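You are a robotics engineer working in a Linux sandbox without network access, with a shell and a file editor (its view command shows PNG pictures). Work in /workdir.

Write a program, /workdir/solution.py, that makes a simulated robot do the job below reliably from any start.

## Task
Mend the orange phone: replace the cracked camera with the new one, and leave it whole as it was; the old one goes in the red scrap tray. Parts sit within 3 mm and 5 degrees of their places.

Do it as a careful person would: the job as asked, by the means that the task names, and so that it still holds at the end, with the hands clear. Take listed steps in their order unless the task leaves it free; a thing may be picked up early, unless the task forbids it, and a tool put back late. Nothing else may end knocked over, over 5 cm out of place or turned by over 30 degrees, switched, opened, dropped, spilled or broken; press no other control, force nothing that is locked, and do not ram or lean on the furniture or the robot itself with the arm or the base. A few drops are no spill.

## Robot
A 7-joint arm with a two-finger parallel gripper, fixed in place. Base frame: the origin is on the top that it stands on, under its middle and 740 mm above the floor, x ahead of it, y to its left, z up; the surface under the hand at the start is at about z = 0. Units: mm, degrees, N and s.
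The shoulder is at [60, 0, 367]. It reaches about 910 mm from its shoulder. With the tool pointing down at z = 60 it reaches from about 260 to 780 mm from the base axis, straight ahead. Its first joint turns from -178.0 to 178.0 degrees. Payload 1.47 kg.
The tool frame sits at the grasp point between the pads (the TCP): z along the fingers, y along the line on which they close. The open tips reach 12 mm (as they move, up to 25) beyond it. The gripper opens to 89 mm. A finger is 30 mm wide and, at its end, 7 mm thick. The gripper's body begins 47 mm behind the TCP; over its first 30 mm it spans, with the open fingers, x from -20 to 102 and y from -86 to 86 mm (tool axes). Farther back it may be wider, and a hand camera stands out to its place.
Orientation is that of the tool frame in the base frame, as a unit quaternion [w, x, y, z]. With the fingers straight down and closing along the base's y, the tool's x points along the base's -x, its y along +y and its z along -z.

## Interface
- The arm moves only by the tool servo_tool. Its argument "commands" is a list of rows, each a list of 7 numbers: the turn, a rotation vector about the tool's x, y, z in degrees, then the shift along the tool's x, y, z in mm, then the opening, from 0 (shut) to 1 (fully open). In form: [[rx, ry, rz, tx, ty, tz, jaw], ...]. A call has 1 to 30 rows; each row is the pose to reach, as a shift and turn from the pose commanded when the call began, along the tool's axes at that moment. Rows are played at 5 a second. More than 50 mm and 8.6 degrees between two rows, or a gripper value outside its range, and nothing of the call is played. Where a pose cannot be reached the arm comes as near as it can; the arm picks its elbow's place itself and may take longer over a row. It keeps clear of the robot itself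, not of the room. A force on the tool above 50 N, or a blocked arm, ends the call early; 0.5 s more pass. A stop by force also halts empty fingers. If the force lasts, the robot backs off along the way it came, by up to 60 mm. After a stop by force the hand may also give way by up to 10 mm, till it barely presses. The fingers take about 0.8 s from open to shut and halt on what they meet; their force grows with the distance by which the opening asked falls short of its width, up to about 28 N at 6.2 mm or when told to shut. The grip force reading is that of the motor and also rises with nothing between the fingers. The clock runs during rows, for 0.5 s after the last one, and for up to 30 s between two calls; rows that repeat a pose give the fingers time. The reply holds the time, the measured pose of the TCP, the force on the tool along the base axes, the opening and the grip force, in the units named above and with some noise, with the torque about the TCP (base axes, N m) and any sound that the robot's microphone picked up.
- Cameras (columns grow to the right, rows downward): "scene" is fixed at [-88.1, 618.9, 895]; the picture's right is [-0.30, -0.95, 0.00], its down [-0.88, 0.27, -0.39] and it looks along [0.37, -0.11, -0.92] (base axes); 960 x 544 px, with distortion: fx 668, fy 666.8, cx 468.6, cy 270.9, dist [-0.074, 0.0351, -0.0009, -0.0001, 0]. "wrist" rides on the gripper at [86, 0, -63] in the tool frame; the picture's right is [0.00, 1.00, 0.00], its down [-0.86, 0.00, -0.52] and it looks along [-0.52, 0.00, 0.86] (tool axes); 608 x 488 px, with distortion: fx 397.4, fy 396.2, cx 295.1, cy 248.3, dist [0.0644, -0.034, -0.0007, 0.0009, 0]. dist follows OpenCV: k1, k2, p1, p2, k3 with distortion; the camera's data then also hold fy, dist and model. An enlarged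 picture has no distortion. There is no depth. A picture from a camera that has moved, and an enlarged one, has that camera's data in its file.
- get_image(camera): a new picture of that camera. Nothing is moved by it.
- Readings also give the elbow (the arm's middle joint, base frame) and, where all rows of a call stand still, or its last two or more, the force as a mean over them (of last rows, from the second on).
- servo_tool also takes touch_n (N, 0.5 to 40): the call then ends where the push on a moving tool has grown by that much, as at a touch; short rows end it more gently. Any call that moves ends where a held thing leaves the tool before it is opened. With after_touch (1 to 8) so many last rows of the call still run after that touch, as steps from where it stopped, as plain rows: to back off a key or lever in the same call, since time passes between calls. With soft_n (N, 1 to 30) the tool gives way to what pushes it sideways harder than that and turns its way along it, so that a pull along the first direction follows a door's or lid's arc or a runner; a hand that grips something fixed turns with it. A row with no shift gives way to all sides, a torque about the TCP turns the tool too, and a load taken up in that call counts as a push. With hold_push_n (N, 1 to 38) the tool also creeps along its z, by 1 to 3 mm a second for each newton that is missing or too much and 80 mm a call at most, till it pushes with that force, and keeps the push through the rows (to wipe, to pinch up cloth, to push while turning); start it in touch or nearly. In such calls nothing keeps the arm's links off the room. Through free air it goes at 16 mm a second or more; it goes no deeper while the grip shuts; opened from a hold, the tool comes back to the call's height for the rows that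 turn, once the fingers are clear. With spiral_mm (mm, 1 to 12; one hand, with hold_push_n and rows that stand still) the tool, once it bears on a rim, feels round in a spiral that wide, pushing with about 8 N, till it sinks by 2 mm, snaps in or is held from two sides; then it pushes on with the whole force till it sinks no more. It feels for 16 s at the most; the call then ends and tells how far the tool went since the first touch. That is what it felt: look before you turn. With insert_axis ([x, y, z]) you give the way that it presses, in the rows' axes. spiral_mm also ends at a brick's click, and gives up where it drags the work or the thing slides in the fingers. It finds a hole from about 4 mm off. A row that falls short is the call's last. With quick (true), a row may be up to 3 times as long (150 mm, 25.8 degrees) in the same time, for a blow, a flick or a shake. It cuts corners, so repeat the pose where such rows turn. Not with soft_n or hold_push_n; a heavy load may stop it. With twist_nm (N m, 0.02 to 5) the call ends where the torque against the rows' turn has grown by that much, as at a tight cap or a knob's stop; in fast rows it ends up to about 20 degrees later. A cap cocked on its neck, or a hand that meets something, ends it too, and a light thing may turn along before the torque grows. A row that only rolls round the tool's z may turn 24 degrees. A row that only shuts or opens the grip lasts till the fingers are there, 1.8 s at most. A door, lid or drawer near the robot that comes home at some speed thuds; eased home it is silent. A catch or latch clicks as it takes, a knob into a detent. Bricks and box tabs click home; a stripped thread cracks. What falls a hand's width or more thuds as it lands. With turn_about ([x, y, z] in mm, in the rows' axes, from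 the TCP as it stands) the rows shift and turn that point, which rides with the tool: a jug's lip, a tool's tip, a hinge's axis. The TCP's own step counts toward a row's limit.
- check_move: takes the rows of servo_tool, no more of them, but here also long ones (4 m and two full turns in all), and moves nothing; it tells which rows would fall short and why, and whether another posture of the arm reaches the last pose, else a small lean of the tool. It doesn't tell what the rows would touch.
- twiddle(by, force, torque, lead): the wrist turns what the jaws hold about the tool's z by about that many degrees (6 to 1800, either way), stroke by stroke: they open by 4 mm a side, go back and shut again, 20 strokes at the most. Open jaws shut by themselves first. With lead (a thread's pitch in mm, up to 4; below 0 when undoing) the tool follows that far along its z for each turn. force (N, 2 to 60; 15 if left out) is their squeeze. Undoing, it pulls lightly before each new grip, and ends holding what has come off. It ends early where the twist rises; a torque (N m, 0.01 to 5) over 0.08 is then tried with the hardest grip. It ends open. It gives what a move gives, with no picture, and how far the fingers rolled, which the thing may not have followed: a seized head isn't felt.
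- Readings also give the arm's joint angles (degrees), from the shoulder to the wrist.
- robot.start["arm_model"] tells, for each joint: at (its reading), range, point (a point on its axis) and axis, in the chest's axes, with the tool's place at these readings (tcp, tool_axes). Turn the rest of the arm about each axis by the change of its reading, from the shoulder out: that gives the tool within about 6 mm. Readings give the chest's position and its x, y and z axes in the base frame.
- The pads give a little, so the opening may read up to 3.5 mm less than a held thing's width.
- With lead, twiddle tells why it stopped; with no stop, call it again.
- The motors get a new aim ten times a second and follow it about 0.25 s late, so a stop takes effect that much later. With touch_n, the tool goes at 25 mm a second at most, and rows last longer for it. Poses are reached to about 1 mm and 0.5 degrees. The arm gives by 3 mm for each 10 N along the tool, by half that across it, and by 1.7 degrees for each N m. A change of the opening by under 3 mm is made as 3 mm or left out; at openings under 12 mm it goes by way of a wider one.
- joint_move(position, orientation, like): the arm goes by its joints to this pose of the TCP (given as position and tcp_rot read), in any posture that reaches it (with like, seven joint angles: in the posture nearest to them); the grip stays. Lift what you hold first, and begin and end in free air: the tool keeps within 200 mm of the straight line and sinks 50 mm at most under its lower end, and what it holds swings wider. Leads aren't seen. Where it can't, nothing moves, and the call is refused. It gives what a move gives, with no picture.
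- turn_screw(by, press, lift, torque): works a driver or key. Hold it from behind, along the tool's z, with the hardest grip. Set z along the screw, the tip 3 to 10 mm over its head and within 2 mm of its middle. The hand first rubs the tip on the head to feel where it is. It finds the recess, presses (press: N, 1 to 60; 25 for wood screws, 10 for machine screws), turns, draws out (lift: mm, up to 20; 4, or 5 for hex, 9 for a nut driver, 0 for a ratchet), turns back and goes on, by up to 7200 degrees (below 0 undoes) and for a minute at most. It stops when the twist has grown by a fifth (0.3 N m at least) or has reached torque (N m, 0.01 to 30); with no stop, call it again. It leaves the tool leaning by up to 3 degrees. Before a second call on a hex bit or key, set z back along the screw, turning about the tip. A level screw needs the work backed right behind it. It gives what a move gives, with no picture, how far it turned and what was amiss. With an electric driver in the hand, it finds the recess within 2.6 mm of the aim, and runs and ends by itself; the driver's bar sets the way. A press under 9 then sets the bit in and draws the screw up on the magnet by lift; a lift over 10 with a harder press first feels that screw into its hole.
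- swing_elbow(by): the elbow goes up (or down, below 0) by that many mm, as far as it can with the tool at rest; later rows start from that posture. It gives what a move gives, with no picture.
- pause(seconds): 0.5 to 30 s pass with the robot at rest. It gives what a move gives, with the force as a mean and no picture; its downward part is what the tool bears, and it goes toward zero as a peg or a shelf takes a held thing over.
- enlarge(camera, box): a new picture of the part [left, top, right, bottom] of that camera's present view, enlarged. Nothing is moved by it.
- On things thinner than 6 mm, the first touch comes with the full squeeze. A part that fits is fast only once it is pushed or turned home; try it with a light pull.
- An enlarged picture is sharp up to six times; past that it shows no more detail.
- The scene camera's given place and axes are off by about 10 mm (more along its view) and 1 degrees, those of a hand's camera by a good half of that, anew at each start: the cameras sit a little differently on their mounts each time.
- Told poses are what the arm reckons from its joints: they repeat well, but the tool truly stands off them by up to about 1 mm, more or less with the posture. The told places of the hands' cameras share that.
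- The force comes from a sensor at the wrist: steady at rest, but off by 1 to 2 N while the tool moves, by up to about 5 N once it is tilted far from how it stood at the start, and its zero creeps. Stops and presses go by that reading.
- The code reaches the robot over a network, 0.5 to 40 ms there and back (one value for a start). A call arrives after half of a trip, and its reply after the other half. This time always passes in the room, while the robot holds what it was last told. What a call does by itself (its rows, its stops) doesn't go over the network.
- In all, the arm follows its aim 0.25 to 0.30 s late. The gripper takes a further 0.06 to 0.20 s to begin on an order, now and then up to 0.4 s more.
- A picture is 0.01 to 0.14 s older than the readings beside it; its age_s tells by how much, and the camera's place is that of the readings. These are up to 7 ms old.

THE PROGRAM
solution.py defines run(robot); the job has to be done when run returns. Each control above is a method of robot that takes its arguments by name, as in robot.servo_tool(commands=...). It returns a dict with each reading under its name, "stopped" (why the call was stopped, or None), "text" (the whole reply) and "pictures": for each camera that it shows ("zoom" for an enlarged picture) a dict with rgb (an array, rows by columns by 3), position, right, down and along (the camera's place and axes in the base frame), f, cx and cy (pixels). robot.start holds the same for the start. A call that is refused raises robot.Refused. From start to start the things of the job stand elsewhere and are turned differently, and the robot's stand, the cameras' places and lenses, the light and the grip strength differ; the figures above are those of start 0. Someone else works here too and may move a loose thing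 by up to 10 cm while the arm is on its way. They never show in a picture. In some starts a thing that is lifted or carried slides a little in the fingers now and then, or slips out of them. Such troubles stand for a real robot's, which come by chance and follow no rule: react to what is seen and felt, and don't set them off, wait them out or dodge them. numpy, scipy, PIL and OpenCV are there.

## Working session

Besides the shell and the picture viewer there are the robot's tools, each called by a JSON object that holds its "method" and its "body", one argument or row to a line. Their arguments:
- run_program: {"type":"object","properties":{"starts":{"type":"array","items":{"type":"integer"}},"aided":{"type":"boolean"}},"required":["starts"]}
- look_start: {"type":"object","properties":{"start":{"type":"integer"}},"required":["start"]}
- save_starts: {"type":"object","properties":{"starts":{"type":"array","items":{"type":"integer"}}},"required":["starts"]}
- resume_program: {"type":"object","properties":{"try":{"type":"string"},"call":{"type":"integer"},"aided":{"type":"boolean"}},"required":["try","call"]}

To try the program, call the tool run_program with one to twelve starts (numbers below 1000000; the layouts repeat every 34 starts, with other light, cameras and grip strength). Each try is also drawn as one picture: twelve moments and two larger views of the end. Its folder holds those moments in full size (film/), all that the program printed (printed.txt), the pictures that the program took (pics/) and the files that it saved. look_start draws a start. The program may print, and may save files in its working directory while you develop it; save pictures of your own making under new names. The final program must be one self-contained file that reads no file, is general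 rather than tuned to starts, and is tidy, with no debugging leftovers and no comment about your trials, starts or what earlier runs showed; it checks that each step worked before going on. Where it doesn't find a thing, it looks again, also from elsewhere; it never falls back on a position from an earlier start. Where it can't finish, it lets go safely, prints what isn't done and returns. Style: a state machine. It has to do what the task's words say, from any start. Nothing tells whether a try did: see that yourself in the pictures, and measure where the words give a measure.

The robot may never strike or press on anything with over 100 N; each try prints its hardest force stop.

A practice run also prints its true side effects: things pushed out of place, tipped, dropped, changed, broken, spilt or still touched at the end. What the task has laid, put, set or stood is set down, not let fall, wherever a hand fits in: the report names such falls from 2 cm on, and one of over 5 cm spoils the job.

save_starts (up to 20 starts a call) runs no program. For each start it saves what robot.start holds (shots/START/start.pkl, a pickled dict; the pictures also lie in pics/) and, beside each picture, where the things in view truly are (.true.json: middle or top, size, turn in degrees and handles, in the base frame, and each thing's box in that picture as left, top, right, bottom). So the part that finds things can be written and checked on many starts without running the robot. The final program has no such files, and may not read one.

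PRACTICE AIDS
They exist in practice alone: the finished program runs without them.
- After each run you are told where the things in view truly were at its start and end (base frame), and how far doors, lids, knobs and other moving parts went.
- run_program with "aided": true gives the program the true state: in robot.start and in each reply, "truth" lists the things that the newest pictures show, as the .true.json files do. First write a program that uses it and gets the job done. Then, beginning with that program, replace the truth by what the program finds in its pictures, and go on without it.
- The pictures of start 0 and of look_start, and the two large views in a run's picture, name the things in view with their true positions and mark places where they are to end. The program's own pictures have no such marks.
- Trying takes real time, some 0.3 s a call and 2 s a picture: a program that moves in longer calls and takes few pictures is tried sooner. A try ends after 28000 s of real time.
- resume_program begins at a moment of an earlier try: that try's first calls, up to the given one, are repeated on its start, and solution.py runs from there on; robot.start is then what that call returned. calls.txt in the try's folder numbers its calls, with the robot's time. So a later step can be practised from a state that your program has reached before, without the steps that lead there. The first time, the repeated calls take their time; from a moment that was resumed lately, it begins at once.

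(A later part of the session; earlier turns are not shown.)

{"method": "run_program", "body": {
  "starts": [30,31,32,33,1001,2002,3003,4004,5005,6006,7007,8008]
}}

```text
start 30: the program ran to its end; ended at 739 s after 573 calls; force stops 0; side effects: none; picture: runs/077_start30/film.png
truly, at the start (base frame, mm): opened chassis middle [559.0, 247.0, 23.0], turned -135.0 degrees; rear shell middle [559.0, 247.0, 30.0], turned -135.0 degrees; new camera middle [600.0, 503.0, 2.0], turned -139.0 degrees; bumper case middle [559.0, 247.0, 31.0], turned -135.0 degrees; red scrap tray top [511.0, 142.0, 6.0], turned -67.0 degrees; round cell middle [258.0, -4.0, 35.0], turned -135.0 degrees
truly, at the end (base frame, mm): rear shell middle [559.0, 247.0, 30.0], turned -135.0 degrees; bumper case middle [559.0, 247.0, 31.0], turned -135.0 degrees; cracked camera middle [504.0, 140.0, 8.0], turned -135.0 degrees; red scrap tray top [511.0, 142.0, 6.0], turned -67.0 degrees; scrap tray middle [511.0, 142.0, 10.0], turned -67.0 degrees; repair leaflet middle [726.0, 57.0, 133.0], turned -135.0 degrees

start 31: the program ran to its end; ended at 706 s after 561 calls; force stops 0; side effects: none; picture: runs/077_start31/film.png
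truly, at the start (base frame, mm): opened chassis middle [523.0, 141.0, 23.0], turned -135.0 degrees; rear shell middle [523.0, 141.0, 30.0], turned -135.0 degrees; new camera middle [464.0, 326.0, 2.0], turned 71.0 degrees; bumper case middle [523.0, 141.0, 31.0], turned -135.0 degrees; red scrap tray top [627.0, 353.0, 4.0], turned -165.0 degrees
truly, at the end (base frame, mm): rear shell middle [523.0, 141.0, 30.0], turned -135.0 degrees; bumper case middle [523.0, 141.0, 31.0], turned -135.0 degrees; cracked camera middle [626.0, 342.0, 6.0], turned 136.0 degrees; red scrap tray top [627.0, 353.0, 4.0], turned -165.0 degrees; repair leaflet middle [669.0, -78.0, 133.0], turned -137.0 degrees; scrap tray middle [627.0, 353.0, 8.0], turned -165.0 degrees

start 32: the program ran to its end; ended at 710 s after 552 calls; force stops 0; side effects: none; picture: runs/077_start32/film.png
truly, at the start (base frame, mm): opened chassis middle [523.0, 141.0, 23.0], turned -135.0 degrees; rear shell middle [523.0, 141.0, 30.0], turned -135.0 degrees; new camera middle [652.0, 201.0, 2.0], turned 44.0 degrees; bumper case middle [523.0, 141.0, 31.0], turned -135.0 degrees; red scrap tray top [583.0, 369.0, 4.0], turned 147.0 degrees; round cell middle [259.0, -146.0, 35.0], turned -85.0 degrees; contact plate middle [309.0, -210.0, 19.0], turned -133.0 degrees; round cell middle [223.0, -110.0, 35.0], turned -135.0 degrees; round cell middle [230.0, -176.0, 35.0], turned 15.0 degrees; round cell middle [193.0, -139.0, 35.0], turned -35.0 degrees; round cell middle [200.0, -206.0, 35.0], turned 115.0 degrees; repair leaflet middle [778.0, -14.0, 133.0], turned -137.0 degrees; round cell middle [163.0, -169.0, 35.0], turned 65.0 degrees; charger board middle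 [228.0, -291.0, 19.0], turned -137.0 degrees
truly, at the end (base frame, mm): rear shell middle [523.0, 141.0, 30.0], turned -135.0 degrees; bumper case middle [523.0, 141.0, 31.0], turned -135.0 degrees; cracked camera middle [585.0, 373.0, 6.0], turned -135.0 degrees; red scrap tray top [583.0, 369.0, 4.0], turned 147.0 degrees; repair leaflet middle [778.0, -14.0, 133.0], turned -137.0 degrees; scrap tray middle [583.0, 369.0, 8.0], turned 147.0 degrees

start 33: the program ran to its end; ended at 639 s after 504 calls; force stops 0; side effects: none; picture: runs/077_start33/film.png
truly, at the start (base frame, mm): opened chassis middle [520.0, -220.0, 23.0], turned -180.0 degrees; rear shell middle [520.0, -220.0, 30.0], turned -180.0 degrees; new camera middle [519.0, -119.0, 2.0], turned -71.0 degrees; bumper case middle [520.0, -220.0, 31.0], turned -180.0 degrees; red scrap tray top [720.0, -122.0, 4.0], turned 100.0 degrees
truly, at the end (base frame, mm): rear shell middle [520.0, -220.0, 30.0], turned 180.0 degrees; bumper case middle [520.0, -220.0, 31.0], turned 180.0 degrees; cracked camera middle [728.0, -119.0, 6.0], turned -180.0 degrees; red scrap tray top [720.0, -122.0, 4.0], turned 99.0 degrees; scrap tray middle [720.0, -122.0, 8.0], turned 99.0 degrees; repair leaflet middle [463.0, -509.0, 133.0], turned 180.0 degrees

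start 1001: the program ran to its end; ended at 821 s after 640 calls; force stops 0; side effects: none; picture: runs/077_start1001/film.png
truly, at the start (base frame, mm): opened chassis middle [594.0, 212.0, 23.0], turned -135.0 degrees; rear shell middle [594.0, 212.0, 30.0], turned -135.0 degrees; new camera middle [556.0, 119.0, 4.0], turned -111.0 degrees; bumper case middle [594.0, 212.0, 31.0], turned -135.0 degrees; red scrap tray top [699.0, 278.0, 4.0], turned -106.0 degrees; round cell middle [330.0, -76.0, 35.0], turned -85.0 degrees; contact plate middle [380.0, -139.0, 19.0], turned -133.0 degrees; round cell middle [293.0, -39.0, 35.0], turned -135.0 degrees; round cell middle [300.0, -105.0, 35.0], turned 15.0 degrees; round cell middle [264.0, -69.0, 35.0], turned -35.0 degrees; repair leaflet middle [723.0, -24.0, 133.0], turned -123.0 degrees; round cell middle [271.0, -135.0, 35.0], turned 115.0 degrees; round cell middle [234.0, -98.0, 35.0], turned 65.0 degrees; round cell middle [241.0, -165.0, 35.0], turned -145.0 degrees; charger board middle [298.0, -221.0, 19.0], turned -137.0 degrees; round cell middle [204.0, -128.0, 35.0], turned 165.0 degrees
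truly, at the end (base frame, mm): rear shell middle [594.0, 212.0, 30.0], turned -135.0 degrees; bumper case middle [594.0, 212.0, 31.0], turned -135.0 degrees; cracked camera middle [693.0, 280.0, 6.0], turned -135.0 degrees; red scrap tray top [700.0, 278.0, 4.0], turned -106.0 degrees; scrap tray middle [700.0, 278.0, 8.0], turned -106.0 degrees; repair leaflet middle [723.0, -24.0, 133.0], turned -123.0 degrees

start 2002: the program ran to its end; ended at 683 s after 531 calls; force stops 0; side effects: none; picture: runs/077_start2002/film.png
truly, at the start (base frame, mm): opened chassis middle [559.0, 247.0, 23.0], turned -135.0 degrees; rear shell middle [559.0, 247.0, 30.0], turned -135.0 degrees; new camera middle [600.0, 503.0, 2.0], turned -139.0 degrees; bumper case middle [559.0, 247.0, 31.0], turned -135.0 degrees; red scrap tray top [511.0, 142.0, 6.0], turned -67.0 degrees; repair leaflet middle [726.0, 57.0, 133.0], turned -135.0 degrees; scrap tray middle [511.0, 142.0, 10.0], turned -67.0 degrees; contact plate middle [344.0, -104.0, 19.0], turned -133.0 degrees; round cell middle [295.0, -40.0, 35.0], turned -85.0 degrees; round cell middle [258.0, -4.0, 35.0], turned -135.0 degrees; round cell middle [265.0, -70.0, 35.0], turned 15.0 degrees; round cell middle [228.0, -33.0, 35.0], turned -35.0 degrees; round cell middle [235.0, -100.0, 35.0], turned 115.0 degrees; round cell middle [199.0, -63.0, 35.0], turned 65.0 degrees; charger board middle [263.0, -185.0, 19.0], turned -137.0 degrees; round cell middle [206.0, -129.0, 35.0], turned -145.0 degrees
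truly, at the end (base frame, mm): rear shell middle [559.0, 247.0, 30.0], turned -135.0 degrees; bumper case middle [559.0, 247.0, 31.0], turned -135.0 degrees; cracked camera middle [504.0, 140.0, 8.0], turned -135.0 degrees; red scrap tray top [511.0, 142.0, 6.0], turned -67.0 degrees; scrap tray middle [511.0, 142.0, 10.0], turned -67.0 degrees; repair leaflet middle [726.0, 57.0, 133.0], turned -135.0 degrees

start 3003: the program ran to its end; ended at 626 s after 496 calls; force stops 0; side effects: none; picture: runs/077_start3003/film.png
truly, at the start (base frame, mm): rear shell middle [417.0, 106.0, 30.0], turned -135.0 degrees; new camera middle [566.0, 45.0, 2.0], turned -32.0 degrees; bumper case middle [417.0, 106.0, 31.0], turned -135.0 degrees; red scrap tray top [544.0, 213.0, 4.0], turned -126.0 degrees; scrap tray middle [544.0, 213.0, 8.0], turned -126.0 degrees; repair leaflet middle [628.0, -83.0, 133.0], turned -135.0 degrees
truly, at the end (base frame, mm): rear shell middle [417.0, 106.0, 30.0], turned -135.0 degrees; bumper case middle [417.0, 106.0, 31.0], turned -135.0 degrees; cracked camera middle [537.0, 217.0, 6.0], turned -135.0 degrees; red scrap tray top [544.0, 213.0, 4.0], turned -126.0 degrees; scrap tray middle [544.0, 213.0, 8.0], turned -126.0 degrees; repair leaflet middle [628.0, -83.0, 133.0], turned -135.0 degrees

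start 4004: the program ran to its end; ended at 684 s after 533 calls; force stops 0; side effects: none; picture: runs/077_start4004/film.png
truly, at the start (base frame, mm): rear shell middle [220.0, 520.0, 30.0], turned -90.0 degrees; new camera middle [34.0, 583.0, 2.0], turned 145.0 degrees; bumper case middle [220.0, 520.0, 31.0], turned -90.0 degrees; red scrap tray top [265.0, 630.0, 4.0], turned -158.0 degrees; contact plate middle [317.0, 120.0, 19.0], turned -88.0 degrees; round cell middle [237.0, 130.0, 35.0], turned -40.0 degrees; round cell middle [237.0, 88.0, 35.0], turned 60.0 degrees; repair leaflet middle [487.0, 531.0, 133.0], turned -92.0 degrees; round cell middle [185.0, 130.0, 35.0], turned -90.0 degrees; round cell middle [237.0, 46.0, 35.0], turned 160.0 degrees; charger board middle [317.0, 5.0, 19.0], turned -92.0 degrees; round cell middle [185.0, 88.0, 35.0], turned 10.0 degrees; round cell middle [237.0, 4.0, 35.0], turned -100.0 degrees; round cell middle [185.0, 46.0, 35.0], turned 110.0 degrees; power bank leaflet middle [519.0, -95.0, 133.0], turned -90.0 degrees; round cell middle [185.0, 4.0, 35.0], turned -150.0 degrees
truly, at the end (base frame, mm): rear shell middle [220.0, 520.0, 30.0], turned -90.0 degrees; bumper case middle [220.0, 520.0, 31.0], turned -90.0 degrees; cracked camera middle [267.0, 625.0, 6.0], turned -90.0 degrees; red scrap tray top [265.0, 630.0, 4.0], turned -158.0 degrees; scrap tray middle [265.0, 630.0, 8.0], turned -158.0 degrees; repair leaflet middle [487.0, 531.0, 133.0], turned -92.0 degrees

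start 5005: the program ran to its end; ended at 756 s after 606 calls; force stops 0; side effects: none; picture: runs/077_start5005/film.png
truly, at the start (base frame, mm): opened chassis middle [283.0, -594.0, 23.0], turned 135.0 degrees; rear shell middle [283.0, -594.0, 30.0], turned 135.0 degrees; new camera middle [181.0, -719.0, 2.0], turned -11.0 degrees; bumper case middle [283.0, -594.0, 31.0], turned 135.0 degrees; red scrap tray top [392.0, -509.0, 4.0], turned -54.0 degrees; round cell middle [-5.0, -330.0, 35.0], turned -175.0 degrees; round cell middle [32.0, -293.0, 35.0], turned 135.0 degrees; contact plate middle [-68.0, -380.0, 19.0], turned 137.0 degrees; round cell middle [-35.0, -301.0, 35.0], turned -75.0 degrees; repair leaflet middle [78.0, -796.0, 133.0], turned 136.0 degrees; round cell middle [2.0, -264.0, 35.0], turned -125.0 degrees; scrap tray middle [392.0, -509.0, 8.0], turned -54.0 degrees; round cell middle [-64.0, -271.0, 35.0], turned 25.0 degrees; round cell middle [-27.0, -234.0, 35.0], turned -25.0 degrees; round cell middle [-94.0, -241.0, 35.0], turned 125.0 degrees; round cell middle [-57.0, -204.0, 35.0], turned 75.0 degrees
truly, at the end (base frame, mm): rear shell middle [283.0, -594.0, 30.0], turned 135.0 degrees; bumper case middle [283.0, -594.0, 31.0], turned 135.0 degrees; cracked camera middle [383.0, -513.0, 6.0], turned 135.0 degrees; red scrap tray top [392.0, -509.0, 4.0], turned -54.0 degrees; scrap tray middle [392.0, -509.0, 8.0], turned -54.0 degrees; repair leaflet middle [78.0, -796.0, 133.0], turned 136.0 degrees

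start 6006: the program ran to its end; ended at 611 s after 502 calls; force stops 0; side effects: none; picture: runs/077_start6006/film.png
truly, at the start (base frame, mm): opened chassis middle [488.0, 106.0, 23.0], turned -135.0 degrees; rear shell middle [488.0, 106.0, 30.0], turned -135.0 degrees; new camera middle [439.0, 169.0, 14.0], turned 35.0 degrees; bumper case middle [488.0, 106.0, 31.0], turned -135.0 degrees; red scrap tray top [451.0, -4.0, 6.0], turned 142.0 degrees; repair leaflet middle [638.0, -111.0, 133.0], turned -129.0 degrees; scrap tray middle [451.0, -4.0, 10.0], turned 142.0 degrees; round cell middle [224.0, -182.0, 35.0], turned -85.0 degrees; contact plate middle [274.0, -245.0, 19.0], turned -133.0 degrees; round cell middle [187.0, -145.0, 35.0], turned -135.0 degrees; round cell middle [194.0, -211.0, 35.0], turned 15.0 degrees; round cell middle [158.0, -175.0, 35.0], turned -35.0 degrees; round cell middle [165.0, -241.0, 35.0], turned 115.0 degrees; round cell middle [128.0, -204.0, 35.0], turned 65.0 degrees
truly, at the end (base frame, mm): rear shell middle [488.0, 106.0, 30.0], turned -135.0 degrees; bumper case middle [488.0, 106.0, 31.0], turned -135.0 degrees; cracked camera middle [454.0, 0.0, 8.0], turned -135.0 degrees; red scrap tray top [451.0, -4.0, 6.0], turned 142.0 degrees; scrap tray middle [451.0, -4.0, 10.0], turned 142.0 degrees; repair leaflet middle [638.0, -111.0, 133.0], turned -129.0 degrees

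start 7007: the program ran to its end; ended at 606 s after 484 calls; force stops 0; side effects: none; picture: runs/077_start7007/film.png
truly, at the start (base frame, mm): opened chassis middle [488.0, 106.0, 23.0], turned -135.0 degrees; rear shell middle [488.0, 106.0, 30.0], turned -135.0 degrees; new camera middle [436.0, 2.0, 4.0], turned -103.0 degrees; bumper case middle [488.0, 106.0, 31.0], turned -135.0 degrees; red scrap tray top [594.0, 18.0, 4.0], turned -123.0 degrees; scrap tray middle [594.0, 18.0, 8.0], turned -123.0 degrees; repair leaflet middle [685.0, -119.0, 133.0], turned -135.0 degrees
truly, at the end (base frame, mm): rear shell middle [488.0, 106.0, 30.0], turned -135.0 degrees; bumper case middle [488.0, 106.0, 31.0], turned -135.0 degrees; cracked camera middle [589.0, 21.0, 6.0], turned -135.0 degrees; red scrap tray top [594.0, 18.0, 4.0], turned -123.0 degrees; scrap tray middle [594.0, 18.0, 8.0], turned -123.0 degrees; repair leaflet middle [685.0, -119.0, 133.0], turned -135.0 degrees

start 8008: the program ran to its end; ended at 647 s after 508 calls; force stops 0; side effects: none; picture: runs/077_start8008/film.png
truly, at the start (base frame, mm): rear shell middle [220.0, 520.0, 30.0], turned -90.0 degrees; new camera middle [100.0, 463.0, 2.0], turned 91.0 degrees; bumper case middle [220.0, 520.0, 31.0], turned -90.0 degrees; red scrap tray top [290.0, 642.0, 4.0], turned -127.0 degrees; repair leaflet middle [495.0, 474.0, 133.0], turned -92.0 degrees; contact plate middle [317.0, 120.0, 19.0], turned -88.0 degrees; round cell middle [237.0, 130.0, 35.0], turned -40.0 degrees; round cell middle [237.0, 88.0, 35.0], turned 60.0 degrees; power bank leaflet middle [519.0, -95.0, 133.0], turned -90.0 degrees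; charger board middle [317.0, 5.0, 19.0], turned -92.0 degrees; round cell middle [237.0, 46.0, 35.0], turned 160.0 degrees; round cell middle [185.0, 130.0, 35.0], turned -90.0 degrees; round cell middle [185.0, 88.0, 35.0], turned 10.0 degrees; round cell middle [237.0, 4.0, 35.0], turned -100.0 degrees; round cell middle [185.0, 46.0, 35.0], turned 110.0 degrees; round cell middle [185.0, 4.0, 35.0], turned -150.0 degrees
truly, at the end (base frame, mm): rear shell middle [220.0, 520.0, 30.0], turned -90.0 degrees; bumper case middle [220.0, 520.0, 31.0], turned -90.0 degrees; cracked camera middle [293.0, 637.0, 6.0], turned -90.0 degrees; red scrap tray top [290.0, 642.0, 4.0], turned -127.0 degrees; scrap tray middle [290.0, 642.0, 8.0], turned -127.0 degrees; repair leaflet middle [495.0, 474.0, 133.0], turned -92.0 degrees
```

```bash
cd /workdir; md5sum solution.py; for s in 30 31 32 33 1001 2002 3003 4004 5005 6006 7007 8008; do echo -n "$s: $(ls runs/077_start$s/pics/*zoom*.png | wc -l) zooms; printed: "; cat runs/077_start$s/printed.txt; echo; done
cat > dev/zooms.py <<'E'
import glob,os,sys
from PIL import Image, ImageDraw
sheets=[]
for d in sys.argv[2:]:
    fs=sorted(glob.glob(f'/workdir/runs/{d}/pics/*zoom*.png'),key=lambda f:int(os.path.basename(f).split('_')[0]))
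    cols=13; w,h=150,120
    m=Image.new('RGB',(cols*w,((len(fs)+cols-1)//cols)*h+14))
    ImageDraw.Draw(m).text((2,1),d,fill=(0,255,255))
    for k,f in enumerate(fs):
        im=Image.open(f).convert('RGB').resize((w,h),Image.LANCZOS)
        ImageDraw.Draw(im).text((2,2),os.path.basename(f).split('_')[0],fill=(255,255,0))
        m.paste(im,((k%cols)*w,14+(k//cols)*h))
    sheets.append(m)
m=Image.new('RGB',(sheets[0].width,sum(s.height for s in sheets))); y=0
for s in sheets: m.paste(s,(0,y)); y+=s.height
m.save(sys.argv[1])
E
python3 dev/zooms.py /tmp/za.png 077_start{30,31,32}; python3 dev/zooms.py /tmp/zb.png 077_start{33,1001,2002};python3 dev/zooms.py /tmp/zc.png 077_start{3003,4004,5005};python3 dev/zooms.py /tmp/zd.png 077_start{6006,7007,8008}
```

```text
d41300585b2097f2a3af65cabef3c0cb  solution.py
30: 56 zooms; printed: 
31: 56 zooms; printed: 
32: 51 zooms; printed: 
33: 45 zooms; printed: 
1001: 55 zooms; printed: 
2002: 48 zooms; printed: 
3003: 45 zooms; printed: 
4004: 48 zooms; printed: 
5005: 63 zooms; printed: 
6006: 45 zooms; printed: 
7007: 45 zooms; printed: 
8008: 45 zooms; printed: 
```

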